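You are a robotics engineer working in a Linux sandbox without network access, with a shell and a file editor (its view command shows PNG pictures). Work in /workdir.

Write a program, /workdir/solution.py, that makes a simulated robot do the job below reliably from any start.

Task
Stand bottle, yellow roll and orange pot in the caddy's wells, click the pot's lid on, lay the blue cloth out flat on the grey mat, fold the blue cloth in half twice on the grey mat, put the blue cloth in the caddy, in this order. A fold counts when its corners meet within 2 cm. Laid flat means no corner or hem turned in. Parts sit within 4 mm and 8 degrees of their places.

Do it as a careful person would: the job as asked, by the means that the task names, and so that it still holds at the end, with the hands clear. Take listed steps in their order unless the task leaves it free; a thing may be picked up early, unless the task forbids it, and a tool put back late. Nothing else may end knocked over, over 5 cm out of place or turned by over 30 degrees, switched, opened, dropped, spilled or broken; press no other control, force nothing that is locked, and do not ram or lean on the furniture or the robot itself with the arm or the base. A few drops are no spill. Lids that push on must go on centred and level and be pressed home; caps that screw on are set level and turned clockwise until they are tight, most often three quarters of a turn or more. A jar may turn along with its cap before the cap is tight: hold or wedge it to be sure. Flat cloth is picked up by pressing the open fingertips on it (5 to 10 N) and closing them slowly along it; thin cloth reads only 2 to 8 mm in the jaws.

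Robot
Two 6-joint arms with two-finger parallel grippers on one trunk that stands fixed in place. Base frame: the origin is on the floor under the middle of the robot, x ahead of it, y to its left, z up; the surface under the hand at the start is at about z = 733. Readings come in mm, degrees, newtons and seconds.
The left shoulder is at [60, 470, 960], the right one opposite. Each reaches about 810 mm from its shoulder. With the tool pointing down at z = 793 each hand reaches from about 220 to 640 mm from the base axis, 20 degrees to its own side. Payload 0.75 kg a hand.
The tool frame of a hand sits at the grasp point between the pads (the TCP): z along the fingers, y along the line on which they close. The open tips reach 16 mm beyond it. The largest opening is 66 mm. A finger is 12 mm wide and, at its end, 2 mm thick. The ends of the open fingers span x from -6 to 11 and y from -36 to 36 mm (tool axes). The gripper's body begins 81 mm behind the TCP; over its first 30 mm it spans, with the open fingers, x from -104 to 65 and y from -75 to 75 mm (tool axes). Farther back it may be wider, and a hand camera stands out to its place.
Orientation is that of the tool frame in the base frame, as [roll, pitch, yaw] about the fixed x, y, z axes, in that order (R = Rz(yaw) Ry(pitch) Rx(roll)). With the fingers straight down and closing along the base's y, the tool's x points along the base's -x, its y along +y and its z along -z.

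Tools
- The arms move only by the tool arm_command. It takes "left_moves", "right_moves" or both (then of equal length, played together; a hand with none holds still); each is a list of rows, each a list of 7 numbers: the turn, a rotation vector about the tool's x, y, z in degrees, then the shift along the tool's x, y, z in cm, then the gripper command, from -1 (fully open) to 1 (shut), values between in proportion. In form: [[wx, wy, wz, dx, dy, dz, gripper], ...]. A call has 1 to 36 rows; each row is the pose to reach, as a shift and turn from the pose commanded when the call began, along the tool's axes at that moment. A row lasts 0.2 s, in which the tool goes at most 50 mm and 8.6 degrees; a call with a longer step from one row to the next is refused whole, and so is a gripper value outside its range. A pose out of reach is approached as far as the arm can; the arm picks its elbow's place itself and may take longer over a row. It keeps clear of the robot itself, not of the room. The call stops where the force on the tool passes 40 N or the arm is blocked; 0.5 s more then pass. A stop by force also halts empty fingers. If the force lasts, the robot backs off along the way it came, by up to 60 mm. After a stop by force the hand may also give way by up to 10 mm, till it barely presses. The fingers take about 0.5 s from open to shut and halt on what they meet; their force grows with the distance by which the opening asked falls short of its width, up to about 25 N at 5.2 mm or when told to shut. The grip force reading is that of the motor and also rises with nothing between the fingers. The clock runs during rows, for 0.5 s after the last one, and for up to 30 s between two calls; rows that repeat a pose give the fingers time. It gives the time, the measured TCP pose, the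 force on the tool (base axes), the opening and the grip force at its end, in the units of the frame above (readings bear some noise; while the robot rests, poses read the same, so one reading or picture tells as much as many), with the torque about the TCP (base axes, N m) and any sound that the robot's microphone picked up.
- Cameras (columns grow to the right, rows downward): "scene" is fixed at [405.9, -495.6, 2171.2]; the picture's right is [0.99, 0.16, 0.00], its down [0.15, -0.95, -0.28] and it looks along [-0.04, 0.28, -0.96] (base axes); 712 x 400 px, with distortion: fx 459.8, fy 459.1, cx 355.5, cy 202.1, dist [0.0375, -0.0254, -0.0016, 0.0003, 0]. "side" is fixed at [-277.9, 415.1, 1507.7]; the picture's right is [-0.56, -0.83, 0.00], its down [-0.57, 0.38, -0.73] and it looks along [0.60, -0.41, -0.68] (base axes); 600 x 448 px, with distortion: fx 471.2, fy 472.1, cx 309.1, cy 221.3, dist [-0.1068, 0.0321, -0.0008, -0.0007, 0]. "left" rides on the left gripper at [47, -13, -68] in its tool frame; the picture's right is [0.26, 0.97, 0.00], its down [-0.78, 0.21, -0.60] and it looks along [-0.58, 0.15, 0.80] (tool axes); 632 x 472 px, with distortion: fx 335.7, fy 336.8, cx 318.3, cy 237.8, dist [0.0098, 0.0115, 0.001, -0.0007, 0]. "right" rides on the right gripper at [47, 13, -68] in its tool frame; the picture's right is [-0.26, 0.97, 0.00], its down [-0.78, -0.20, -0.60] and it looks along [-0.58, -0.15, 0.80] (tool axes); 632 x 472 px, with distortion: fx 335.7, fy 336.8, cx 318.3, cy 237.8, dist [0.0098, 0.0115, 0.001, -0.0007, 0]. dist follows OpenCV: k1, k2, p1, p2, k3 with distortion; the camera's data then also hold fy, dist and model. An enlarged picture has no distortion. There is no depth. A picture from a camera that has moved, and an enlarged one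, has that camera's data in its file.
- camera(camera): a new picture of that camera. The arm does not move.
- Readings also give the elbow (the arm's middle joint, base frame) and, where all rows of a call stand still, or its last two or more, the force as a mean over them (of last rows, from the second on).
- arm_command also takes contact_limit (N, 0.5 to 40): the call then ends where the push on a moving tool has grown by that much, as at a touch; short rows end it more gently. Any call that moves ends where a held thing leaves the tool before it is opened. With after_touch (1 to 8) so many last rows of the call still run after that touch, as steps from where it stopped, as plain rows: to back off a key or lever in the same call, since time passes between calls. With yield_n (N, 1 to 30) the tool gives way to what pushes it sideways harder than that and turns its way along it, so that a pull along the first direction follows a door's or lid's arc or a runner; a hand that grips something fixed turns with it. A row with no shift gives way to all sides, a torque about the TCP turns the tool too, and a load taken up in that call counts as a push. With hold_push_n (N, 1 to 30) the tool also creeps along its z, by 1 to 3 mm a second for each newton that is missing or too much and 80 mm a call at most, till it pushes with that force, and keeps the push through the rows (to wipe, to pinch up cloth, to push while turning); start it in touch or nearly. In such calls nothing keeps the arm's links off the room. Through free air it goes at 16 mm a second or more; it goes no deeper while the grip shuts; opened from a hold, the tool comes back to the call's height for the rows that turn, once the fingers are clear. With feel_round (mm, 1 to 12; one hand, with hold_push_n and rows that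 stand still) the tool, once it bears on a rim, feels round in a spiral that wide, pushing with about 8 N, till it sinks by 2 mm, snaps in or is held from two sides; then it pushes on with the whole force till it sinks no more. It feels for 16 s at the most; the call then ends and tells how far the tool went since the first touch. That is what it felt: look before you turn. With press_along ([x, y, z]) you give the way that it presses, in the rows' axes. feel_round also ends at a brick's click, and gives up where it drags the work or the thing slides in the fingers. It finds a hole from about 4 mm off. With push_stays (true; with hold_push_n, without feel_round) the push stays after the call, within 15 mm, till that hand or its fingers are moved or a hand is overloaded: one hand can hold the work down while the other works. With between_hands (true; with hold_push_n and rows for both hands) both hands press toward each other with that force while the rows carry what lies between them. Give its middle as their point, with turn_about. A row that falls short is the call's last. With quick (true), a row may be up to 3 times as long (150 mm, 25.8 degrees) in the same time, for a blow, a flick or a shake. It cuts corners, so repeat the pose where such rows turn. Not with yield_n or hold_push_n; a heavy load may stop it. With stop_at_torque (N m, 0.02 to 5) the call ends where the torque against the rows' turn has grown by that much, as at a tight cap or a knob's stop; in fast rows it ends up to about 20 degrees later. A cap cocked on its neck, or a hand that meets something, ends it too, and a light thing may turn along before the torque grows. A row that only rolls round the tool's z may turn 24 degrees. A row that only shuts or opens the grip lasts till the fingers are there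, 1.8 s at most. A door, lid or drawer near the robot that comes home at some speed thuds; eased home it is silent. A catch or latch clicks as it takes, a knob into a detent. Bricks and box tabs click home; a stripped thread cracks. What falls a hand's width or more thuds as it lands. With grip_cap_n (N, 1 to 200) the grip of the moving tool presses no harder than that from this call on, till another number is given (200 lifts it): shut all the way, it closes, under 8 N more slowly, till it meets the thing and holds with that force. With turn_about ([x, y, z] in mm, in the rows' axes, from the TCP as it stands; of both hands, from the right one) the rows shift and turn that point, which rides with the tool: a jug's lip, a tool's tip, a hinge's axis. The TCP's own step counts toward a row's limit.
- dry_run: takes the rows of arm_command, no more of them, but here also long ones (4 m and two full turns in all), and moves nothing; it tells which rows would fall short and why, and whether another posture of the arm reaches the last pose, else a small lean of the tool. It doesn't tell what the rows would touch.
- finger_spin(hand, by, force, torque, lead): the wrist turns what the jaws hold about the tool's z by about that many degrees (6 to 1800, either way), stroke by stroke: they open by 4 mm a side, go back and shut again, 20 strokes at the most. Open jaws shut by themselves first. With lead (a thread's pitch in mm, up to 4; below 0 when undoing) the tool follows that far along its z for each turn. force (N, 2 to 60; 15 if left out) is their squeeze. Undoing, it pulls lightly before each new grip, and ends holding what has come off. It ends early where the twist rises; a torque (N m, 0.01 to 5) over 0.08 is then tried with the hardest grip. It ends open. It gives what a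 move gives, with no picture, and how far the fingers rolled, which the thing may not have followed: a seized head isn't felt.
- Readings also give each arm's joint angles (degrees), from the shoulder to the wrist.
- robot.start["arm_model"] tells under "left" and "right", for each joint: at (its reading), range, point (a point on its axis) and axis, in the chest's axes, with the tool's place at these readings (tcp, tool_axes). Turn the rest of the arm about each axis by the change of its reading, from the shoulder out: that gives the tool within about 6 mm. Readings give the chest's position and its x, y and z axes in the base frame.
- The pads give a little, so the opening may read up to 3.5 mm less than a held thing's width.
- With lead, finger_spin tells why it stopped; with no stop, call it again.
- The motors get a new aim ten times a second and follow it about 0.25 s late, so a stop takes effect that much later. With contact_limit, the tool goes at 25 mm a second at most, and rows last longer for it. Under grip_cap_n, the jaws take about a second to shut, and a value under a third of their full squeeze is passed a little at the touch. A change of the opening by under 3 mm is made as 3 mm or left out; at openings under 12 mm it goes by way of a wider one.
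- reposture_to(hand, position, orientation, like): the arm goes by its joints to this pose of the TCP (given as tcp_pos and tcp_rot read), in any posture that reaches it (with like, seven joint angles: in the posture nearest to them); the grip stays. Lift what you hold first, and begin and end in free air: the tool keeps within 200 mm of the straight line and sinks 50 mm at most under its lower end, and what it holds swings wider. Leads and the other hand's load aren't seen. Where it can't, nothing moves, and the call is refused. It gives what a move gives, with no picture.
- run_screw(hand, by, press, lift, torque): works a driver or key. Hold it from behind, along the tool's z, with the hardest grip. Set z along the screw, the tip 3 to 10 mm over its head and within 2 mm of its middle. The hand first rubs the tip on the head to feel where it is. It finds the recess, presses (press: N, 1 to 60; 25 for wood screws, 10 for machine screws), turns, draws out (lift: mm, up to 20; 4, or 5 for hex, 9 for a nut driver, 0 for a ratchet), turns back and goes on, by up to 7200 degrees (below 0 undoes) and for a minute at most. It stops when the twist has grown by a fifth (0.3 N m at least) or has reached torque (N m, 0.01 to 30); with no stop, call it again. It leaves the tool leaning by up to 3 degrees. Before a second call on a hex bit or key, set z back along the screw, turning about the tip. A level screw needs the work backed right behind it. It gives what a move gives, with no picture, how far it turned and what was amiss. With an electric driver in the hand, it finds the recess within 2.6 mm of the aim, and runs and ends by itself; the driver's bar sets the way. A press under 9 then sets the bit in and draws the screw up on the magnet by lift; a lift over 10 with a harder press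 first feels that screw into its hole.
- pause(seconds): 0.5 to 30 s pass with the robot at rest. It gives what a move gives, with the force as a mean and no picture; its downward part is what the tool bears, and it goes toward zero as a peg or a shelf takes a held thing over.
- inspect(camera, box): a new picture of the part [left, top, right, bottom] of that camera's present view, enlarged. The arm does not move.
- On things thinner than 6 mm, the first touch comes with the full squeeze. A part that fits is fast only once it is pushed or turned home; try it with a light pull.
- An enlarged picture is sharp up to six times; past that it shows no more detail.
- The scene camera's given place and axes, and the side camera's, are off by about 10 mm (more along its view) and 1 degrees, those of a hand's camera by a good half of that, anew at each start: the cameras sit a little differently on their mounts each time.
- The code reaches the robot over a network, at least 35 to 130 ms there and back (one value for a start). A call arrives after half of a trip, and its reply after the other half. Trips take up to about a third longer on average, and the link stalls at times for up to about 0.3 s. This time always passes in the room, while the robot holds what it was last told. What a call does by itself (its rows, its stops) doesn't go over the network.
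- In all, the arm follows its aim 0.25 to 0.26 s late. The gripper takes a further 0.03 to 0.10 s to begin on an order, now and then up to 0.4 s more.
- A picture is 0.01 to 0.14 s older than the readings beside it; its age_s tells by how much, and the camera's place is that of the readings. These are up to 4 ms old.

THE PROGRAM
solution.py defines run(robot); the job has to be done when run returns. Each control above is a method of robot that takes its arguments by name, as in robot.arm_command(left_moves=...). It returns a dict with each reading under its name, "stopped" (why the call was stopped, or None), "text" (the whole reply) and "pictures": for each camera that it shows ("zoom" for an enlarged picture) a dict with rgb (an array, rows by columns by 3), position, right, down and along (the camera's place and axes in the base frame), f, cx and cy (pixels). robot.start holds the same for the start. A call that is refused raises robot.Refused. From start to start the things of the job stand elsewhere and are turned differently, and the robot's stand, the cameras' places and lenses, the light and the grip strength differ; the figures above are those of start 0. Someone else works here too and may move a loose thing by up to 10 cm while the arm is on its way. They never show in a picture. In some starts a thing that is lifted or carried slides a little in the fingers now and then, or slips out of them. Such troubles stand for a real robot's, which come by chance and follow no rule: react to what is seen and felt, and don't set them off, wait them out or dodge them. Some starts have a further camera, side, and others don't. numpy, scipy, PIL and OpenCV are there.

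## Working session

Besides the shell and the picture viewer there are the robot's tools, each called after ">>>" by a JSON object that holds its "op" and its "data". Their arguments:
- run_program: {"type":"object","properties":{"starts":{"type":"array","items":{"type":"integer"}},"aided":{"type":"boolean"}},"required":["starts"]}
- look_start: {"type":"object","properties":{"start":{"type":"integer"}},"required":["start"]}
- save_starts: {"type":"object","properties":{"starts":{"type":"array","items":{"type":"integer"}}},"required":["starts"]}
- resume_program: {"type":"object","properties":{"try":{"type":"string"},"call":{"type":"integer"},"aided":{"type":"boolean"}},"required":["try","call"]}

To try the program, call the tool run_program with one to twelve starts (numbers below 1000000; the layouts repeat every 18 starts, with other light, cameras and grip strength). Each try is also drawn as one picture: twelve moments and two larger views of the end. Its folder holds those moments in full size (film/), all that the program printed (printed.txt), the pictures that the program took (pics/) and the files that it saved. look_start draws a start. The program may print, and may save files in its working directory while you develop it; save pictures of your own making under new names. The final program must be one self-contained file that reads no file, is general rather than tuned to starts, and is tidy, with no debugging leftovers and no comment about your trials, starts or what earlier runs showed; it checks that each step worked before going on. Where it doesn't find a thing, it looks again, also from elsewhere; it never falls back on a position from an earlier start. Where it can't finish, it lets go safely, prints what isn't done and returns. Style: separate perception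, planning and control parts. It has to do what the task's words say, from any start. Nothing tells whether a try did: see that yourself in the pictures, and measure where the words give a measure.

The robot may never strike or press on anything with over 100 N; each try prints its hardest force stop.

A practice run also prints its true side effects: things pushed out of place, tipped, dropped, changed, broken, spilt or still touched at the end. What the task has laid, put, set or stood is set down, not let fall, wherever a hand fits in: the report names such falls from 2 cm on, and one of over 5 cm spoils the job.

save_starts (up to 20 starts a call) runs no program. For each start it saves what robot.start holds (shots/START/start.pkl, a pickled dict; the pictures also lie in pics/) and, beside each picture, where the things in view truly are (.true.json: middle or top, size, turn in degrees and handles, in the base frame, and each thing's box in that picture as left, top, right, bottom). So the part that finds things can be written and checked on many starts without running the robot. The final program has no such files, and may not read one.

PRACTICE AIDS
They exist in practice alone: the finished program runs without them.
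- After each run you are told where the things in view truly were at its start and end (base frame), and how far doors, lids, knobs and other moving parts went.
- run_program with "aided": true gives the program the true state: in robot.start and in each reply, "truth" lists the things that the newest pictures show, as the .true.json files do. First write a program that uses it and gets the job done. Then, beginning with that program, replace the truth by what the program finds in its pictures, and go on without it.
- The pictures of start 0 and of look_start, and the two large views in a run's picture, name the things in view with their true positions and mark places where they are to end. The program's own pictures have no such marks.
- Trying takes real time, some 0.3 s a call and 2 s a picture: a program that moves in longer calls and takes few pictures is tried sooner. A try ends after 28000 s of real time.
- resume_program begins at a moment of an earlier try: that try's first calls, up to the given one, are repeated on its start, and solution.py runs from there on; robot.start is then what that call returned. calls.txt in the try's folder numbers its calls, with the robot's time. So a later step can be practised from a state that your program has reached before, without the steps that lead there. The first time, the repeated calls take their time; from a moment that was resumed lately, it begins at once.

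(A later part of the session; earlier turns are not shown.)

```bash
cd /workdir && ls && wc -l src/* && cat src/80_cloth.py
```

```text
build.py
cl.sh
dev
last.sh
m2.sh
montage.py
pics
runs
seq.sh
shots
solution.py
sp.sh
src
src_bak1
src_bak2
src_bak3
src_bak4
src_bak5
src_bak6
src_bak7
src_bak8
src_bak9
start0
    31 src/00_head.py
   208 src/10_geometry.py
   176 src/20_views.py
    49 src/22_colour.py
   170 src/25_calibration.py
   236 src/27_parts.py
   168 src/30_cloth_sight.py
   193 src/40_planning.py
   640 src/45_cloth_planning.py
   222 src/50_control.py
    62 src/60_setup.py
   329 src/70_parts.py
   269 src/80_cloth.py
    43 src/90_job.py
  2796 total
# =============================================================================
# Control: holding the cloth
# =============================================================================

class ClothHands:
    """Pinching, carrying, stretching and letting go of the cloth."""

    PRESS = 6.5
    SLIDING_PRESS = 3.3

    def __init__(self, rig):
        self.rig = rig

    @staticmethod
    def holds(arm):
        return arm.aim_opening < 1 and arm.opening > 0.6

    def _close(self, pinches, height):
        rig = self.rig
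        rig.travel({p.arm: p.pose(CLOTH_Z + 40) for p in pinches}, height=height, opening=pinches[0].jaws.opening)
        rig.play({p.arm: [(p.arm.aim, p.jaws.opening)] for p in pinches})
        rig.touch_down({p.arm: p.pose() for p in pinches}, self.PRESS)
        for _ in range(4):
            rows = max(4, round(pinches[0].arm.opening / 3.5))
            tracks = {p.arm: [(p.closing_pose(width), width) for width in np.linspace(p.arm.opening, 0, rows + 1)[1:]]
                      for p in pinches}
            if rig.play(tracks, hold_push_n=self.PRESS):
                break

    def _lift_all_layers(self, pinch):
        """Lift the pinch, making it anew while it leaves a layer lying; whether it came to hold them all."""
        for again in range(4):
            if again:
                self.put_back([pinch])
                self._close([pinch], 0)
            self.rig.lift_off({pinch.arm: pinch.lifted_pose()})
            if self.holds(pinch.arm) and cloth_share(self.rig.hand_view(pinch.arm), pinch.jaws.swept()) < 0.3:
                return True
        return False

    def pinch(self, pinches, layered=None):
        """Take hold with each hand, the layered pinch leaving no layer behind; where that fails, all let go."""
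        self._close(pinches, 880)
        whole = not layered or self._lift_all_layers(layered)
        if pinches != [layered]:
            self.rig.lift_off({p.arm: p.lifted_pose() for p in pinches if p is not layered})
        held = whole and all(self.holds(p.arm) for p in pinches)
        if not held:
            self.put_back(pinches)
        return held

    def put_back(self, pinches):
        self.rig.move({p.arm: shifted(p.pose(CLOTH_Z + 4, 0), at_height(p.jaws.held - p.jaws.anchor, 0)) for p in pinches},
                      speed=60, pressing=True)
        self.release([p.arm for p in pinches], -unit(sum(p.jaws.inward for p in pinches) + 1e-6))

    def carry(self, stops, speed=150.0, **options):
        """Go through stops that give a pose for each arm; whether the hands still hold the cloth."""
        arms = list(stops[0])
        if not self.rig.move({arm: [stop[arm] for stop in stops] for arm in arms}, speed=speed, rest=1, **options):
            self.rig.move(stops[-1], speed=speed, rest=1, **options)
        return all(map(self.holds, arms))

    def stretch(self, bar, middle, z, way, longest):
        """Draw the hands apart till the cloth holds them back, and leave the bar just that long."""
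        rig, step, reached = self.rig, 7.0, None
        while bar.length < longest and all(map(self.holds, bar.arms)):
            bar.length += step
            rig.move(bar.poses(middle, z, way), speed=60, rest=1, pressing=True)
            before, reached = reached, norm(rig.left.tips - rig.right.tips)
            if before is not None and reached - before < 0.45 * step:
                bar.length = reached - 1.0
                break

    def release(self, arms, along, sweep=SWEEP):
        """Open so that the held hem falls on along the way, then lift the fingers off."""
        steps = ((0.1, 0, 8), (0.25, 0, 16), (0.5, 0, 30), (0.5, 0, 30), (0.8, 3, 30), (1, 14, 30), (1, 45, 40))
        self.rig.play({arm: [(within_reach(arm, shifted(arm.aim, at_height(out * sweep * along, up))), width)
                             for out, up, width in steps] for arm in arms}, pressing=True)

    def lay(self, lay, obstacles):
        """Pinch the cloth, hang it up and lay it down; False if it couldn't be pinched."""
        if not self.pinch(lay.pinches):
            return False
        bar = Bar(lay.pinches, obstacles, None if len(lay.pinches) == 2 else lay.pinches[0].yaw + 150)
        self.carry(lay.lifting(bar), speed=200)
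        self.stretch(bar, lay.start, lay.top, lay.way, lay.longest)
        self.carry(lay.stops(bar), pressing=True)
        self.release(bar.arms, lay.along)
        return True

    def comb(self, stroke, height=880):
        rig, arm, widest = self.rig, stroke.arm, stroke.jaws.opening
        rig.travel({arm: stroke.pose(CLOTH_Z + 40, 0)}, height=height, opening=0)
        rig.touch_down({arm: stroke.pose(CLOTH_Z, 0)}, 5.0)
        rig.play({arm: [(stroke.pose(CLOTH_Z + 5, width), width) for width in np.linspace(0, widest, 13)[1:]]}, hold_push_n=5.0)
        rig.lift_off({arm: stroke.pose(CLOTH_Z + 40)})

    def stow(self, stowing):
        """Take the pinched cloth to the tray, lay it down there and stroke out the ridge that the jaws have made."""
        stops = stowing.way_in()
        if self.carry(stowing.way_over(), speed=120) and self.carry(stops[:-2], speed=70) and self.carry(stops[-2:], speed=70):
            self.rig.settle(stops[-1], 3.0, tries=2)
            self.release([stowing.arm], heading(stowing.way), 0.0)
            self.comb(stowing.stroke, 0)

    def slide(self, stops, opening=0.0):
        """Slide the cloth along under the fingertips, making up at the end for how far they trail."""
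        rig, arms = self.rig, list(stops[0])
        rig.travel(raised(stops[0], 40 * UP), height=880, opening=opening)
        rig.touch_down(raised(stops[0], 2 * UP), self.SLIDING_PRESS)
        rig.play({arm: [(shifted(stop[arm], 7 * UP), opening) for stop in stops[1:] + stops[-1:]] for arm in arms},
                 hold_push_n=self.SLIDING_PRESS)
        lacks = {arm: at_height(apply(stops[-1][arm], TIPS) - arm.tips, 0) for arm in arms}
        rig.play({arm: [(shifted(arm.aim, share * lacks[arm]), opening) for share in (0.5, 1, 1)] for arm in arms},
                 hold_push_n=self.SLIDING_PRESS)
        rig.lift_off({arm: shifted(stops[-1][arm], 55 * UP) for arm in arms})


# =============================================================================
# Control: spreading, folding and stowing the cloth
# =============================================================================

class ClothWork:
    def __init__(self, rig, table):
        self.rig, self.table, self.mat, self.hands = rig, table, table.mat, ClothHands(rig)

    def look(self):
        """With the arms out of the way, find the cloth and the caddy."""
        rig, mat, table = self.rig, self.mat, self.table
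        park(rig)
        table.cloth_posts = []
        table.follow_caddy()
        low = np.array([205, table.caddy.point(TRAY_CENTRE)[1] - 160])
        high = mat.centre + (MAT_SIDE / 2 + WALL_BEYOND_MAT, 480)
        for camera in rig.fixed_views:
            cloth = find_cloth(table.zone_view((low, high), camera), low, high)
            if cloth:
                return self._sight(cloth.outline.min(0) - 30, cloth.outline.max(0) + 30, camera) or cloth
        raise Failure("the cloth was not found")

    def _sight(self, low, high, camera="scene"):
        view = self.rig.close_up(box_points((low[0], high[0]), (low[1], high[1]), (CLOTH_Z, CLOTH_Z), 1000), camera)
        return find_cloth(view, low, high)

    def spread(self, turns=30):
        planner = SpreadPlanner(self.rig.arms, self.mat)
        nearly = 0
        for _ in range(turns):
            cloth = self.look()
            obstacles, stroke = self.table.obstacles(), None
            if cloth.spread > 0.93:
                quad = Quad(cloth)
                if is_flat(quad, min(nearly / 3, 1.0)) and is_on_mat(cloth, self.mat):
                    return quad
                stroke = planner.plan_combing(quad, obstacles)
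                nearly += not stroke
            if stroke:
                self.hands.comb(stroke)
            else:
                lay = planner.plan(cloth, obstacles)
                planner.note(lay, self.hands.lay(lay, obstacles))
        raise Failure("the cloth could not be laid flat")

    def _follow(self, fold, bar):
        """Let the fold's target follow the corners that the hands' cameras see; how far they have gone."""
        offsets = np.array([find_corner(self.rig.hand_view(arm), fold.target[end], heading(fold.way), fold.outward(end))
                            for end, arm in enumerate(bar.arms)])
        fold.follow(offsets)
        return np.nan_to_num(offsets)

    def _fold(self, fold):
        """Make the fold, lifting it off and laying it anew while it drags the lower layer along."""
        hands = self.hands
        bar = Bar(fold.pinches, self.table.obstacles())
        hands.carry(fold.drawing_stops(bar), speed=90)
        around = np.concatenate([fold.target + 50 * fold.across, fold.target - 75 * fold.across])
        cloth = self._sight(around.min(0) - 35, around.max(0) + 35)
        if cloth:
            fold.aim_again(cloth)
        for again in range(4):
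            if again:
                hands.carry(fold.arch_stops(bar)[-2::-1], speed=100, pressing=True)
            hands.carry(fold.arch_stops(bar)[:-1], speed=100, pressing=True)
            aside = self._follow(fold, bar)[0, 1]
            hands.carry(fold.arch_stops(bar)[-1:], speed=60, pressing=True)
            dragged = self._follow(fold, bar)[:, 0]
            if dragged.mean() < 4 and abs(aside) < 6:
                break
            fold.lifts += 0.6 * max(dragged.mean(), 0)
        hands.release(bar.arms, heading(fold.way))
        park(self.rig)
        for stroke in fold.plan_combing(bar.arms, bar.obstacles):
            hands.comb(stroke)
            park(self.rig)

    def _folded(self, sides):
        quad = Quad(self.look())
        return quad if is_folded(quad, sides) else None

    def fold(self, quad, layers):
        """Fold the near half on to the far one; the new outline if the layers came out even."""
        for _ in range(4):
            fold = Fold(quad, layers, self.mat)
            if not fold.plan(self.rig.arms, self.table.obstacles()):
                return None
            if self.hands.pinch(fold.pinches, fold.pinches[0] if layers == 2 else None):
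                self._fold(fold)
                return self._folded((HALF_SIDE, CLOTH_SIDE / layers))
            quad = Quad(self.look())
            if not (is_flat(quad, 1.0) if layers == 1 else is_folded(quad, (CLOTH_SIDE, HALF_SIDE))):
                return None
        return None

    def turn(self, quad):
        turn = plan_turn(self.rig.arms, quad, self.mat, self.table.obstacles())
        if not turn:
            return None
        self.hands.slide(turn.stops())
        return self._folded((CLOTH_SIDE, HALF_SIDE))

    def fold_twice(self, quad):
        """Fold the flat cloth in half, turn it and fold it again; the outline of the folded cloth if all came out even."""
        quad = self.fold(quad, 1)
        quad = quad and self.turn(quad)
        return quad and self.fold(quad, 2)

    def _lift_into_tray(self, pinch, obstacles):
        stowing = plan_stowing(pinch, self.table.caddy, obstacles)
        if not stowing:
            raise Failure("the tray is out of reach")
        if not self.hands.pinch([pinch], pinch):
            return
        if self.table.caddy_stayed():
            self.hands.stow(stowing)
        else:
            self.hands.put_back([pinch])

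    def stow(self, quad):
        """Lay the folded cloth in the tray; whether it lies wholly inside and is still folded."""
        pointing = heading(45)
        for _ in range(7):
            obstacles, centre = self.table.obstacles(), quad.corners.mean(0)
            corner = max(quad.corners, key=lambda corner: corner @ pointing)
            brinks = [Brink(self.rig.right, self.mat, turn, obstacles) for turn in (-90, 180, 90)]
            pinch = next(filter(None, (brink.plan_pinch(centre, corner) for brink in brinks)), None)
            if pinch:
                self._lift_into_tray(pinch, obstacles)
            else:
                shove = cheapest(shove for brink in brinks for shove in brink.shoves(centre, corner))[1]
                if not shove:
                    raise Failure("there is no room beside the mat to take the folded cloth")
                self.hands.slide(shove[0], 58.0)
                pointing = shove[1]
            quad = Quad(self.look())
            if not is_packed(quad) or self.table.caddy.covers(quad.cloth.centre):
                break
        return is_packed(quad) and overhang(quad.cloth, self.table.caddy) < 12

    def pack(self, rounds=6):
        """Spread, fold and stow the cloth, beginning anew whenever a step comes out badly."""
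        for _ in range(rounds):
            quad = self.fold_twice(self.spread())
            if quad and self.stow(quad):
                return
            print("The cloth is not neatly folded; spreading it again")
        raise Failure("the cloth would not stay neatly folded")
```

```bash
cd /workdir && cat src/45_cloth_planning.py
```

```text
# =============================================================================
# Planning: holds on the cloth
# =============================================================================

HALF_SIDE = CLOTH_SIDE / 2
FLAP = 14.0
HEM_DEPTH = 18.0
CORNER_INSET = 16.0
SWEEP = 20.0
NO_PLAN = (np.inf, None)


def cheapest(plans):
    """Of (cost, plan) pairs, the one that costs least."""
    return min(plans, key=lambda plan: plan[0], default=NO_PLAN)


def by_cost(plans):
    return sorted(plans, key=lambda plan: plan[0])


def tips_pose(tips, yaw, lean):
    pose = hand_pose(tips, yaw, lean)
    return shifted(pose, -pose[:3, :3] @ TIPS)


def holding_pose(arm, tips, yaw, lean, obstacles):
    """The hand with its tips at the point, leaning out as far as the arm's length and the wall ask."""
    outward = heading(arm.kinematics.azimuth(tips))
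    for more in range(0, 91, 2):
        pose = tips_pose(tips, yaw, lean + more * outward)
        if arm.kinematics.reaches(pose, 14) and obstacles.wall_clearance(apply(pose, HAND_BODY)) > 10:
            return pose
    return within_reach(arm, tips_pose(tips, yaw, lean + 60 * outward))


class Jaws:
    """How the fingertips take the cloth at a point of its edge, closing along the given way.

    The inner finger pins the cloth at the anchor. The outer one, rolled down to the mat, meets the edge
    and then rises with it, so that the hem stands up between the pads as a flap and makes no loop.
    """

    THICKNESS = 2.3
    DRAWN_BACK = 22.0

    def __init__(self, edge, way, depth):
        self.edge, self.way, self.inward, self.depth = edge, way, way, depth
        self.anchor, self.opening = edge + depth * way, depth + 13

    @property
    def held(self):
        """The point of the cloth that comes to be at the fingertips."""
        return self.edge + FLAP * self.way

    def middle(self, opening):
        return self.anchor - self.way * opening / 2

    def level(self, opening):
        """The roll that has one finger on the cloth and the other on the mat."""
        return min(13.0, math.degrees(math.atan2(self.THICKNESS, opening + 2)))

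    def roll(self, opening):
        return np.interp(self.depth - opening, (2, 7, self.depth - 7, self.depth),
                         (self.level(max(opening, self.depth - 2)), -6, -6, 6))

    def swept(self):
        """Points of the mat that are bare once the hem has been lifted and drawn back."""
        patch = plan_grid((self.DRAWN_BACK - 34, -22), (self.DRAWN_BACK - 16, 22), 1.0).reshape(-1, 2)
        return apply(plan_pose(self.anchor, bearing(self.inward), CLOTH_Z), at_height(patch, 0))


class AcrossJaws(Jaws):
    """Level jaws that close on a point from both sides, and raise a ridge that runs inward from it."""

    DRAWN_BACK = 32.0

    def __init__(self, point, inward, opening):
        super().__init__(point, inward, 0.0)
        self.way, self.opening = left_of(inward), opening

    @property
    def held(self):
        return self.anchor

    def middle(self, opening):
        return self.anchor

    def roll(self, opening):
        return 0.0


class CombJaws(Jaws):
    """Jaws that open instead: the inner finger pins the cloth, and the outer one strokes out what is turned in."""

    def __init__(self, dent, point, way):
        super().__init__(point + dent * way, way, dent + 8)
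        self.opening = min(2 * dent + 24, 62)

    def roll(self, opening):
        return -math.degrees(math.atan2(1.2, max(opening, 8) + 2))


class Pinch:
    """One hand's way of putting the jaws on the cloth."""

    def __init__(self, arm, jaws, yaw, lean):
        self.arm, self.jaws, self.yaw, self.lean = arm, jaws, yaw, lean

    def pose(self, z=CLOTH_Z, opening=None):
        jaws = self.jaws
        opening = jaws.opening if opening is None else opening
        return tips_pose(at_height(jaws.middle(opening), z), self.yaw,
                         self.lean * heading(self.yaw) + jaws.roll(opening) * jaws.way)

    def closing_pose(self, opening):
        """The pose to aim at while pressing and closing: a pressing arm gives way along its reach and its lean."""
        drift = 6 * heading(self.arm.kinematics.azimuth(at_height(self.jaws.anchor, 0))) + 0.3 * self.lean * heading(self.yaw)
        closed = np.clip(2.5 - 2.5 * opening / self.jaws.opening, 0, 1)
        return shifted(self.pose(CLOTH_Z + 5, opening), at_height(-closed * drift, 0))

    def lifted_pose(self):
        return shifted(self.pose(CLOTH_Z + 42, 0), at_height(self.jaws.DRAWN_BACK * self.jaws.inward, 0))

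    def is_possible(self, obstacles):
        poses = [self.pose(CLOTH_Z - 10, width) for width in (self.jaws.opening, 9, 0)] + [self.pose(CLOTH_Z + 40)]
        return (all(self.arm.kinematics.reaches(pose, 10) for pose in poses)
                and all(obstacles.hand_clearance(self.pose(CLOTH_Z, width), width + 10) > 5 for width in (self.jaws.opening, 0))
                and trunk_clearance(poses[0]) > 0)


def hem_jaws(cloth, point, along, depth=HEM_DEPTH):
    """Ways to set the jaws across the hem at the point, each with its cost."""
    inward = left_of(along) * np.sign(left_of(along) @ (cloth.centre - point))
    ways = [(turn, heading(bearing(inward) + turn)) for turn in (0, 15, -15, 30, -30)]
    return [(0.8 * abs(turn), Jaws(cloth.entry(point, way), way, depth)) for turn, way in ways]


def tip_jaws(cloth, tip, misses):
    return hem_jaws(cloth, tip.point, left_of(tip.inward), HEM_DEPTH + 1 + 3 * misses)


def plan_pinches(arm, jaws_plans, facing, obstacles, most=40):
    """The cheapest pinches that the arm can make with such jaws, upright and facing that way if it may be."""
    plans = [(cost + 0.2 * abs(lean) + 0.012 * lean ** 2 + 0.15 * abs(wrap(yaw - facing)), Pinch(arm, jaws, yaw, lean))
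             for cost, jaws in jaws_plans for yaw in (bearing(jaws.way) + 90, bearing(jaws.way) - 90)
             for lean in range(-36, 41, 4)]
    return list(itertools.islice((plan for plan in by_cost(plans) if plan[1].is_possible(obstacles)), most))


def plan_pair(lefts, rights, serves=lambda pinches: True):
    """The cost and the pinches of the cheapest pair that leaves room between the hands and serves its purpose."""
    pairs = by_cost((left[0] + right[0], (left[1], right[1])) for left in lefts for right in rights)
    roomy = (pair for pair in pairs if room_between([pinch.pose() for pinch in pair[1]]) > 10)
    return next((pair for pair in itertools.islice(roomy, 25) if serves(pair[1])), NO_PLAN)


class Bar:
    """The edge by which one hand or both carry the cloth. Its way is square to it, with the left hand on its left."""

    CHANGES = range(-16, 29, 4)

    def __init__(self, pinches, obstacles, way=None):
        self.pinches, self.obstacles = pinches, obstacles
        self.arms = [pinch.arm for pinch in pinches]
        first, last = pinches[0].jaws.held, pinches[-1].jaws.held
        self.middle, self.length = (first + last) / 2, norm(last - first)
        self.way = bearing(last - first) + 90 if way is None else way
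        self.room = np.inf

    def _hand(self, pinch, middle, z, way, change):
        """A hand's pose, leaning in by so much more than it did when it pinched, and how far it clears the table's things."""
        inward, turn = pinch.arm.side * heading(way - 90), wrap(pinch.yaw - self.way)
        lean = pinch.lean * heading(way + turn) + change * inward
        pose = holding_pose(pinch.arm, at_height(middle - self.length / 2 * inward, z), way + turn, lean, self.obstacles)
        return pose, self.obstacles.hand_clearance(pose, 30)

    def poses(self, middle, z, way, beyond=0.0):
        """The hands' poses, in a posture that also serves so far on along the way; the least room is noted."""
        shift, hands, best = beyond * heading(way), {}, (-np.inf, None)
        for changes in sorted(itertools.product(self.CHANGES, repeat=len(self.arms)), key=lambda c: np.dot(c, c)):
            for key in set(zip(self.pinches, changes)) - set(hands):
                hands[key] = self._hand(key[0], middle + shift, z, way, key[1])
            poses, rooms = zip(*(hands[key] for key in zip(self.pinches, changes)))
            if min(rooms) > best[0]:
                best = max(best, (min(*rooms, room_between(poses) - 4), poses), key=lambda plan: plan[0])
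            if best[0] > 8:
                break
        self.room = min(self.room, best[0])
        return {arm: shifted(pose, -at_height(shift, 0)) for arm, pose in zip(self.arms, best[1])}


def raised(stop, shift):
    return {arm: shifted(pose, shift) for arm, pose in stop.items()}


# =============================================================================
# Planning: spreading the cloth
# =============================================================================

def flat_place(mat):
    """Where the middle of the spread cloth is to lie: within reach, clear of the wall, a side near both arms."""
    return mat.point(np.clip(445 - mat.centre[0], -22, 12), 22 if mat.centre[1] > 0 else -8)


def is_flat(quad, leeway):
    """Whether the outline is the whole cloth's; a leeway of 1 lets slight wrinkles pass."""
    return (quad.lengths.min() > CLOTH_SIDE - 7 - 5 * leeway and quad.skew < 4.5 + 4 * leeway
            and quad.blunt.max() < 6 + 2 * leeway and quad.waviness < 6 + 2 * leeway and quad.cloth.spread > 0.95)


def is_on_mat(cloth, mat):
    return np.abs(mat.local(cloth.outline)).max() < MAT_SIDE / 2


class Lay:
    """One turn at spreading: the cloth is pinched, hung up and laid down along a way, its lower edge trailing."""

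    def __init__(self, kind, end, way, drop, drag, longest=0.0, backwards=False):
        self.kind, self.end, self.way, self.drop, self.longest = kind, end, way, drop, longest
        self.along = heading(way + 180 * backwards)
        self.start, self.top = end - (drop + drag) * self.along, MAT_Z + drop + 25
        self.pinches = None

    def by(self, pinches):
        self.pinches = pinches
        return self if pinches else None

    def lifting(self, bar):
        """Up till the cloth hangs clear, and only then across."""
        over = np.array([min(bar.middle[0], 470), bar.middle[1]])
        return [bar.poses(bar.middle, 880, bar.way), bar.poses(over, self.top, bar.way + wrap(self.way - bar.way) / 2),
                bar.poses(self.start, self.top, self.way)]

    def landing(self, bar):
        return bar.poses(self.end, MAT_Z + 6, self.way, SWEEP * (self.along @ heading(self.way)))

    def stops(self, bar):
        touching, last = self.start + 65 * self.along, self.landing(bar)
        stops = [(self.start, self.top), (self.start, self.top - 15), (touching, self.top - 45),
                 ((touching + self.end) / 2 - 5 * self.along, MAT_Z + self.drop / 2 - 6)]
        return [bar.poses(xy, z, self.way) for xy, z in stops] + [raised(last, at_height(-14 * self.along, 6)), last]

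    def is_possible(self, pinches, obstacles):
        bar = Bar(pinches, obstacles)
        self.landing(bar)
        return bar.room > 3


class SpreadPlanner:
    """Chooses the next turn from the cloth's outline.

    Trailed by any point, a cloth ends in a true corner. Laid by its head and by a point beside that
    corner, it lies in two unequal halves, and the greater one shows a whole hem. Laid by a hem it is spread.
    Deep pinches would crease it and a pull across the threads would skew it, so there are none.
    """

    def __init__(self, arms, mat):
        self.arms, self.mat = arms, mat
        self.kinds, self.best, self.stalled, self.misses, self.combed = [None], 0.0, 0, 0, []

    def plan_combing(self, quad, obstacles):
        """A stroke over a corner or hem that is turned in and has had none since the cloth was laid, or None."""
        for dent, point, way in quad.dents():
            if 6 < dent < 30 and all(norm(point - done) > 50 for done in self.combed):
                self.combed.append(point)
                jaws = [(0.0, CombJaws(dent, point, way))]
                stroke = cheapest(plan for arm in self.arms for plan in plan_pinches(arm, jaws, bearing(way), obstacles, 1))[1]
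                if stroke:
                    return stroke
        return None

    def plan(self, cloth, obstacles):
        self.cloth, self.obstacles, last = cloth, obstacles, self.kinds[-1]
        if last == "side" and not self.misses:
            self.stalled = 0 if cloth.spread > self.best + 0.03 else self.stalled + (1 if cloth.spread > 0.85 else 3)
        self.best = max(self.best, cloth.spread)
        choices = []
        if self.stalled < 6 and self.misses < 3:
            if cloth.spread > 0.6 or last == "slant":
                choices.append(self._by_side)
            if last in ("tip", "slant", "side") and self.kinds[-2:] != ["slant", "slant"]:
                choices.append(self._by_slant)
        for choice in choices + [self._by_tip, self._by_face]:
            lay = choice()
            if lay:
                return lay
        raise Failure("the cloth lies out of both hands' reach")

    def note(self, lay, held):
        self.misses = 0 if held else self.misses + 1
        if held:
            self.kinds.append(lay.kind)
            self.combed = []
            if lay.kind != "side":
                self.best, self.stalled = 0.0, 0

    def _pair(self, lay, holds):
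        """The cost and the pinches for the lay, from two holds: each a point with its ways to set the jaws."""
        left, right = sorted(holds, key=lambda hold: -hold[0][1])
        return plan_pair(*(plan_pinches(arm, jaws, bearing(other[0] - point), self.obstacles)
                           for arm, (point, jaws), other in zip(self.arms, (left, right), (right, left))),
                         lambda pinches: lay.is_possible(pinches, self.obstacles))

    def _sides(self):
        """Pairs of corners between which a whole hem may run, each with the doubt about it."""
        cloth, sides = self.cloth, []
        for first, last in itertools.permutations(cloth.corners(150), 2):
            length, along = norm(last.point - first.point), unit(last.point - first.point)
            outside = (first.point - cloth.between(first, last)) @ left_of(along)
            crooked = np.abs(outside if cloth.spread > 0.75 else np.concatenate([outside[:50], outside[-50:], outside / 3])).max()
            if 225 < length < CLOTH_SIDE + 20 and crooked < 30:
                doubt = sum(0.5 * max(abs(corner.angle - 90) - 15, 0) for corner in (first, last))
                doubt += 0.3 * abs(CLOTH_SIDE - length) + 0.7 * crooked
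                if doubt < 25 or cloth.spread > 0.6:
                    sides.append((doubt + 0.2 * abs(wrap(bearing(along) + 90)), (first.point, last.point)))
        return by_cost(sides)

    def _by_side(self):
        """Laid forwards, the cloth is turned over, and a corner that was turned under comes to lie on top."""
        tucked = self.combed and Quad(self.cloth).blunt.max() > 8
        best, backwards = NO_PLAN, self.stalled % 2 == 0 and self.cloth.spread > 0.75 and not tucked
< truncated lines 323-366 >
        return Lay("fetch", np.array([400.0, self.mat.centre[1] + 60]), 90.0, 260, 0).by(pinches)

    def _by_face(self):
        """From within its outline, where no hem can be reached."""
        cloth = self.cloth
        spots = [spot for spot in (cloth.centre + plan_grid((-90, -90), (91, 91), 30)).reshape(-1, 2) if cloth.depth(spot) > 18]
        jaws = [(0.3 * norm(spot - cloth.centre), AcrossJaws(spot, heading(way), 34.0))
                for spot in spots for way in range(30 * self.misses, 30 * self.misses + 180, 60)]
        plans = [plan for arm in self.arms for plan in plan_pinches(arm, jaws, 0.0, self.obstacles, 1)]
        return self._fetching([cheapest(plans)[1]]) if plans else None


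# =============================================================================
# Planning: folding the cloth
# =============================================================================

def near_edge(mat):
    """How near to the robot cloth may lie on the mat with room for the hands before it."""
    return max(mat.centre[0] - 165, 295)


class Fold:
    """Both hands take the near side by its ends, draw the cloth in, and turn that side over on to the far one.

    Layers that have met don't slide on each other, so the arch's height decides where the crease comes to lie.
    Sides and lifts are kept as pairs: for the left hand's end, then for the right hand's.
    """

    # Stops of the arch, by the layers held: how far before the target side the tips are, and how high.
    ARCHES = {1: ((132, 114), (90, 96), (53, 63), (28, 32), (13, 8)),
              2: ((132, 118), (90, 99), (53, 66), (28, 35), (14, 11))}
    DRAWN = (208, 140)
    INSIDE = 2.0

    def __init__(self, quad, layers, mat):
        self.quad, self.layers = quad, layers
        self.source, self.target = np.array(quad.side(3)), np.array(quad.side(1)[::-1])
        self.across = unit(self.target.mean(0) - self.source.mean(0))
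        self.target += self.across * (near_edge(mat) + 10 + HALF_SIDE - self.target[:, 0].mean())
        self.lifts, self.pinches = np.zeros(2), None

    def plan(self, arms, obstacles):
        """Choose the pinches, the hands of the second fold with their slim sides together; whether there are any."""
        along, choices, second = unit(self.source[1] - self.source[0]), [], self.layers == 2
        for end, (arm, corner, inward) in enumerate(zip(arms, self.source, (along, -along))):
            jaws = hem_jaws(self.quad.cloth, corner + CORNER_INSET * inward, inward)
            pinches = plan_pinches(arm, jaws, bearing(inward) + 180 * second, obstacles)
            choices.append([(cost * (2 - end), pinch) for cost, pinch in pinches])
        self.pinches = plan_pair(*choices, lambda pinches: self._is_possible(Bar(pinches, obstacles)))[1]
        return self.pinches is not None

    def _is_possible(self, bar):
        self.drawing_stops(bar), self.arch_stops(bar)
        return bar.room > 3

    @property
    def way(self):
        return bearing(self.target[1] - self.target[0]) + 90

    def outward(self, end):
        return unit(self.target[end] - self.target[1 - end])

    def _over_target(self, bar):
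        """Where the bar's middle belongs on the target side; the second fold is reckoned from its open, left end alone."""
        edge = np.mean([pinch.jaws.edge for pinch in bar.pinches], 0)
        places = [self.target[end] - (edge - self.source[end]) @ unit(self.source[1 - end] - self.source[end]) * self.outward(end)
                  for end in (0, 1)]
        return places[0] if self.layers == 2 else np.mean(places, 0) - self.INSIDE * self.outward(0)

    def drawing_stops(self, bar):
        back, height = self.DRAWN
        return [bar.poses(bar.middle, MAT_Z + 70, bar.way),
                bar.poses(self._over_target(bar) - back * self.across, MAT_Z + height, bar.way)]

    def arch_stops(self, bar):
        arch, stops = self.ARCHES[self.layers], []
        for back, height in arch:
            last = height == arch[-1][1]
            poses = bar.poses(self._over_target(bar) - back * self.across, MAT_Z + height, self.way, SWEEP * last)
            rises = self.lifts * (not last) * height / arch[0][1]
            stops.append({arm: shifted(poses[arm], rise * UP) for arm, rise in zip(bar.arms, rises)})
        return stops

    def plan_combing(self, arms, obstacles):
        """Strokes that lay the cloth's own corners down again where the jaws have left them curled."""
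        strokes = []
        for end in range(3 - self.layers):
            way = -unit(self.outward(end) + heading(self.way))
            plans = plan_pinches(arms[end], [(0.0, CombJaws(16.0, self.target[end], way))], bearing(-self.outward(end)), obstacles, 1)
            strokes += [stroke for _, stroke in plans]
        return strokes

    def aim_again(self, cloth):
        """Take the target side from the outline of what still lies on the mat, where that shows it whole."""
        along = unit(self.target[1] - self.target[0])
        side = cloth.line_near(self.target[0] + 25 * along, self.target[1] - 25 * along, 45)
        corners = []
        for point in self.target:
            point = crossing(side, (point, self.across))
            corners.append(crossing(side, cloth.line_near(point - 15 * self.across, point - 55 * self.across, 35)))
        if (abs(norm(corners[1] - corners[0]) - norm(self.target[1] - self.target[0])) < 20
                and all(abs(cloth.depth(corner)) < 12 for corner in corners)):
            self.target = np.array(corners)

    def follow(self, offsets):
        """Move the target's ends by what the hands' cameras saw: so far ahead and so far outward."""
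        self.target = self.target + [ahead * heading(self.way) + out * self.outward(end)
                                     for end, (ahead, out) in enumerate(np.nan_to_num(offsets))]


def is_folded(quad, sides):
    """Whether the outline is that of even layers with such a length along x and along y."""
    excess = quad.lengths - np.tile(sides, 2)
    return -9 < excess.min() and excess.max() < 11 and quad.blunt.max() < 13 and quad.waviness < 10 and quad.skew < 8


def is_packed(quad):
    """Whether the outline is still that of the twice folded cloth, after it has been handled."""
    return 0.21 < quad.cloth.spread < 0.3 and quad.blunt.max() < 18 and quad.waviness < 14


class Turn:
    """Both hands slide the half-folded cloth a quarter round, which brings its left end before the robot."""

    def __init__(self, arms, quad, goal, obstacles):
        self.arms, self.obstacles = arms, obstacles
        self.start, self.goal, self.yaws, self.lean = quad.corners.mean(0), goal, (0, 0), 0
        self.yaw = bearing(quad.corners[0] - quad.corners[3]) + 90
        self.angle = 91 - self.yaw
        far = np.clip(550 - goal[0], 35, 75)
        self.spots = (142 - far / 2, -far)

    def poses(self, share):
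        yaw, middle = self.yaw + share * self.angle, self.start + share * (self.goal - self.start)
        poses = {}
        for arm, spot, turn in zip(self.arms, self.spots, self.yaws):
            tips = at_height(middle + spot * (1 + 0.02 * share) * heading(yaw + 90), CLOTH_Z)
            poses[arm] = holding_pose(arm, tips, yaw + turn, self.lean * heading(arm.kinematics.azimuth(tips)), self.obstacles)
        return poses

    def stops(self, count=25):
        return [self.poses(share) for share in np.linspace(0, 1, count)]

    def _cost(self, stance):
        self.yaws, self.lean = stance
        stops = self.stops(5)
        room = min(min(room_between(list(stop.values())), *(self.obstacles.hand_clearance(pose, 0) for pose in stop.values()),
                       *map(trunk_clearance, stop.values())) for stop in stops)
        wound = [np.array([arm.unwound(yaw_and_lean(stop[arm])[0], stop[arm]) for stop in stops]) for arm in self.arms]
        lean = max(norm(yaw_and_lean(pose)[1]) for stop in stops for pose in stop.values())
        return np.inf if room < 5 or np.abs(np.diff(wound)).max() > 90 else lean + self.lean - min(room, 20)

    def plan(self):
        """Choose how the hands stand to the cloth; whether they can make the turn."""
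        stances = itertools.product(itertools.product(range(0, 360, 90), repeat=2), (8, 18))
        cost, (self.yaws, self.lean) = cheapest((self._cost(stance), stance) for stance in stances)
        return cost < np.inf


def plan_turn(arms, quad, mat, obstacles):
    """A turn to the place nearest to the robot's middle that leaves room for the second fold."""
    def serves(middle):
        strip = Cloth(middle + rectangle(HALF_SIDE, HALF_SIDE / 2))
        return Fold(Quad(strip), 2, mat).plan(arms, obstacles)

    for y in (0, 15, 30, 45, 60, -15):
        goal = np.array([near_edge(mat) + HALF_SIDE + 5, y])
        turn = Turn(arms, quad, goal, obstacles)
        if abs(y - mat.centre[1]) < 95 and serves(goal - (0, 12)) and turn.plan():
            return turn
    return None


# =============================================================================
# Planning: laying the folded cloth in the tray
# =============================================================================

class Brink:
    """An edge of the mat. On the table beside it, the fingertips run below all layers of a corner that juts over."""

    JUT = 32.0
    BESIDE = 11.0

    def __init__(self, arm, mat, turn, obstacles):
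        self.arm, self.obstacles, self.outward = arm, obstacles, heading(mat.yaw + turn)
        self.middle = mat.centre + MAT_SIDE / 2 * self.outward

    def _pinch_at(self, corner):
        """The cost of the pinch on a corner that juts over to there, its camera on the outer side, and the pinch."""
        jut = (corner - self.middle) @ self.outward
        jaws = AcrossJaws(corner - min(jut - self.BESIDE, self.JUT - self.BESIDE) * self.outward, -self.outward, FULL_OPENING)
        pinches = [Pinch(self.arm, jaws, bearing(self.outward), lean) for lean in sorted(range(-24, 41, 4), key=abs)]
        return next(((abs(pinch.lean), pinch) for pinch in pinches if pinch.is_possible(self.obstacles)), NO_PLAN)

    def plan_pinch(self, centre, corner):
        """The pinch on the corner if it juts over as it should, or None."""
        square = abs(wrap(bearing(corner - centre) - bearing(self.outward))) < 12
        return self._pinch_at(corner)[1] if square and -5 < (corner - self.middle) @ self.outward - self.JUT < 8 else None

    def _shove(self, centre, corner, goal):
        """Stops for open fingertips in the cloth's middle: to a place short of the brink, round, and on to it."""
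        angle, yaw = wrap(bearing(self.outward) - bearing(corner - centre)), self.arm.kinematics.azimuth(centre)
        last = goal - norm(corner - centre) * self.outward
        short = last - min(45, abs(angle)) * self.outward
        marks = np.array([(*centre, yaw), (*short, yaw), (*short, yaw + angle), (*last, yaw + angle)])
        steps = np.concatenate([marks[:1]] + [np.linspace(a, b, 2 + int(norm((b - a) / (10, 10, 5))))[1:] for a, b in zip(marks, marks[1:])])
        return [holding_pose(self.arm, at_height(step, CLOTH_Z + 3), step[2], np.zeros(2), self.obstacles) for step in steps]

    def shoves(self, centre, corner):
        """Ways to bring the corner over the brink where there is room to pinch it, each with its cost."""
        for along in range(-130, 131, 10):
            goal = self.middle + along * left_of(self.outward) + self.JUT * self.outward
            room = self.obstacles.clearance(at_height([goal], CLOTH_Z))
            cost = self._pinch_at(goal)[0] if room > 4 else np.inf
            if cost < np.inf:
                poses = self._shove(centre, corner, goal)
                if all(self.arm.kinematics.reaches(pose) for pose in poses[::4]):
                    cost += 3 * norm(yaw_and_lean(poses[-1])[1]) + 0.3 * max(abs(along) - 80, 0) + max(20 - room, 0)
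                    yield cost + 0.05 * norm(goal - corner), ([{self.arm: pose} for pose in poses], self.outward)


class Stowing:
    """One hand carries the folded cloth by its four corners, and draws it in over a corner of the tray, which opens it out."""

    HANGING = 200.0
    # Stops of the way in: how far beyond the tray's middle the tips are, and how high over its floor.
    WAY_IN = ((-170, 200), (-95, 155), (-10, 82), (38, 44), (73, 21), (84, 7))

    def __init__(self, pinch, caddy, way, obstacles):
        self.pinch, self.arm, self.way, self.obstacles = pinch, pinch.arm, way, obstacles
        self.places = [caddy.point(TRAY_CENTRE, FLOOR_Z + height) + at_height(beyond * heading(way), 0)
                       for beyond, height in self.WAY_IN]
        self.lean = min(range(0, 33, 4), key=lambda lean: lean - 6 * min(self._room(lean), 8))
        self.stroke = Pinch(self.arm, AcrossJaws(self.places[-1][:2] - 3 * heading(way), -heading(way), 48.0), way, self.lean)

    def _pose(self, tips, yaw, lean=0.0):
        return holding_pose(self.arm, tips, yaw, lean * heading(yaw), self.obstacles)

    def _room(self, lean):
        return min(self.obstacles.hand_clearance(self._pose(place, self.way, lean), 20) for place in self.places[-3:])

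    def way_over(self):
        """Peel the cloth off the mat and carry it, hanging clear of all, to the outside of the tray."""
        jaws, start = self.pinch.jaws, self.places[0][:2]
        over = jaws.held + 95 * jaws.inward
        high = self.obstacles.top(np.linspace(over, start, 12), 75).max() + self.HANGING
        return [{self.arm: self._pose(at_height(xy, high), yaw)} for xy, yaw in ((over, self.pinch.yaw), (start, self.way))]

    def way_in(self):
        return [{self.arm: self._pose(place, self.way, self.lean * min(k / 3, 1))} for k, place in enumerate(self.places)]

    def cost(self):
        arm = self.arm
        poses = [stop[arm] for stop in self.way_over() + self.way_in()]
        if not all(arm.kinematics.reaches(pose) and trunk_clearance(pose) > 0 for pose in poses):
            return np.inf
        lean = max(norm(yaw_and_lean(pose)[1]) for pose in poses)
        turn = arm.unwound(self.way, poses[1]) - arm.unwound(self.pinch.yaw, poses[0])
        cramped = max(0.0, 5 - self._room(self.lean)) + max(0.0, 7 - self.obstacles.wall_clearance(self.places[0][None]) / 10)
        return lean + 0.05 * abs(turn) + 0.03 * norm(self.places[0][:2] - self.pinch.jaws.held) + 5 * cramped


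def plan_stowing(pinch, caddy, obstacles):
    """The easiest stowing that comes in over a corner away from the wells, or None."""
    wells = bearing(caddy.point((0, 0)) - caddy.point(TRAY_CENTRE))
    plans = [Stowing(pinch, caddy, wells + turn, obstacles) for turn in (45, -45)]
    return cheapest([NO_PLAN] + [(plan.cost(), plan) for plan in plans])[1]


def overhang(cloth, caddy):
    """How far the cloth's outline goes beyond the tray's floor."""
    return np.abs(apply(inverse(caddy.pose), at_height(cloth.outline, 0))[:, :2] - TRAY_CENTRE).max() - TRAY_HALF
```

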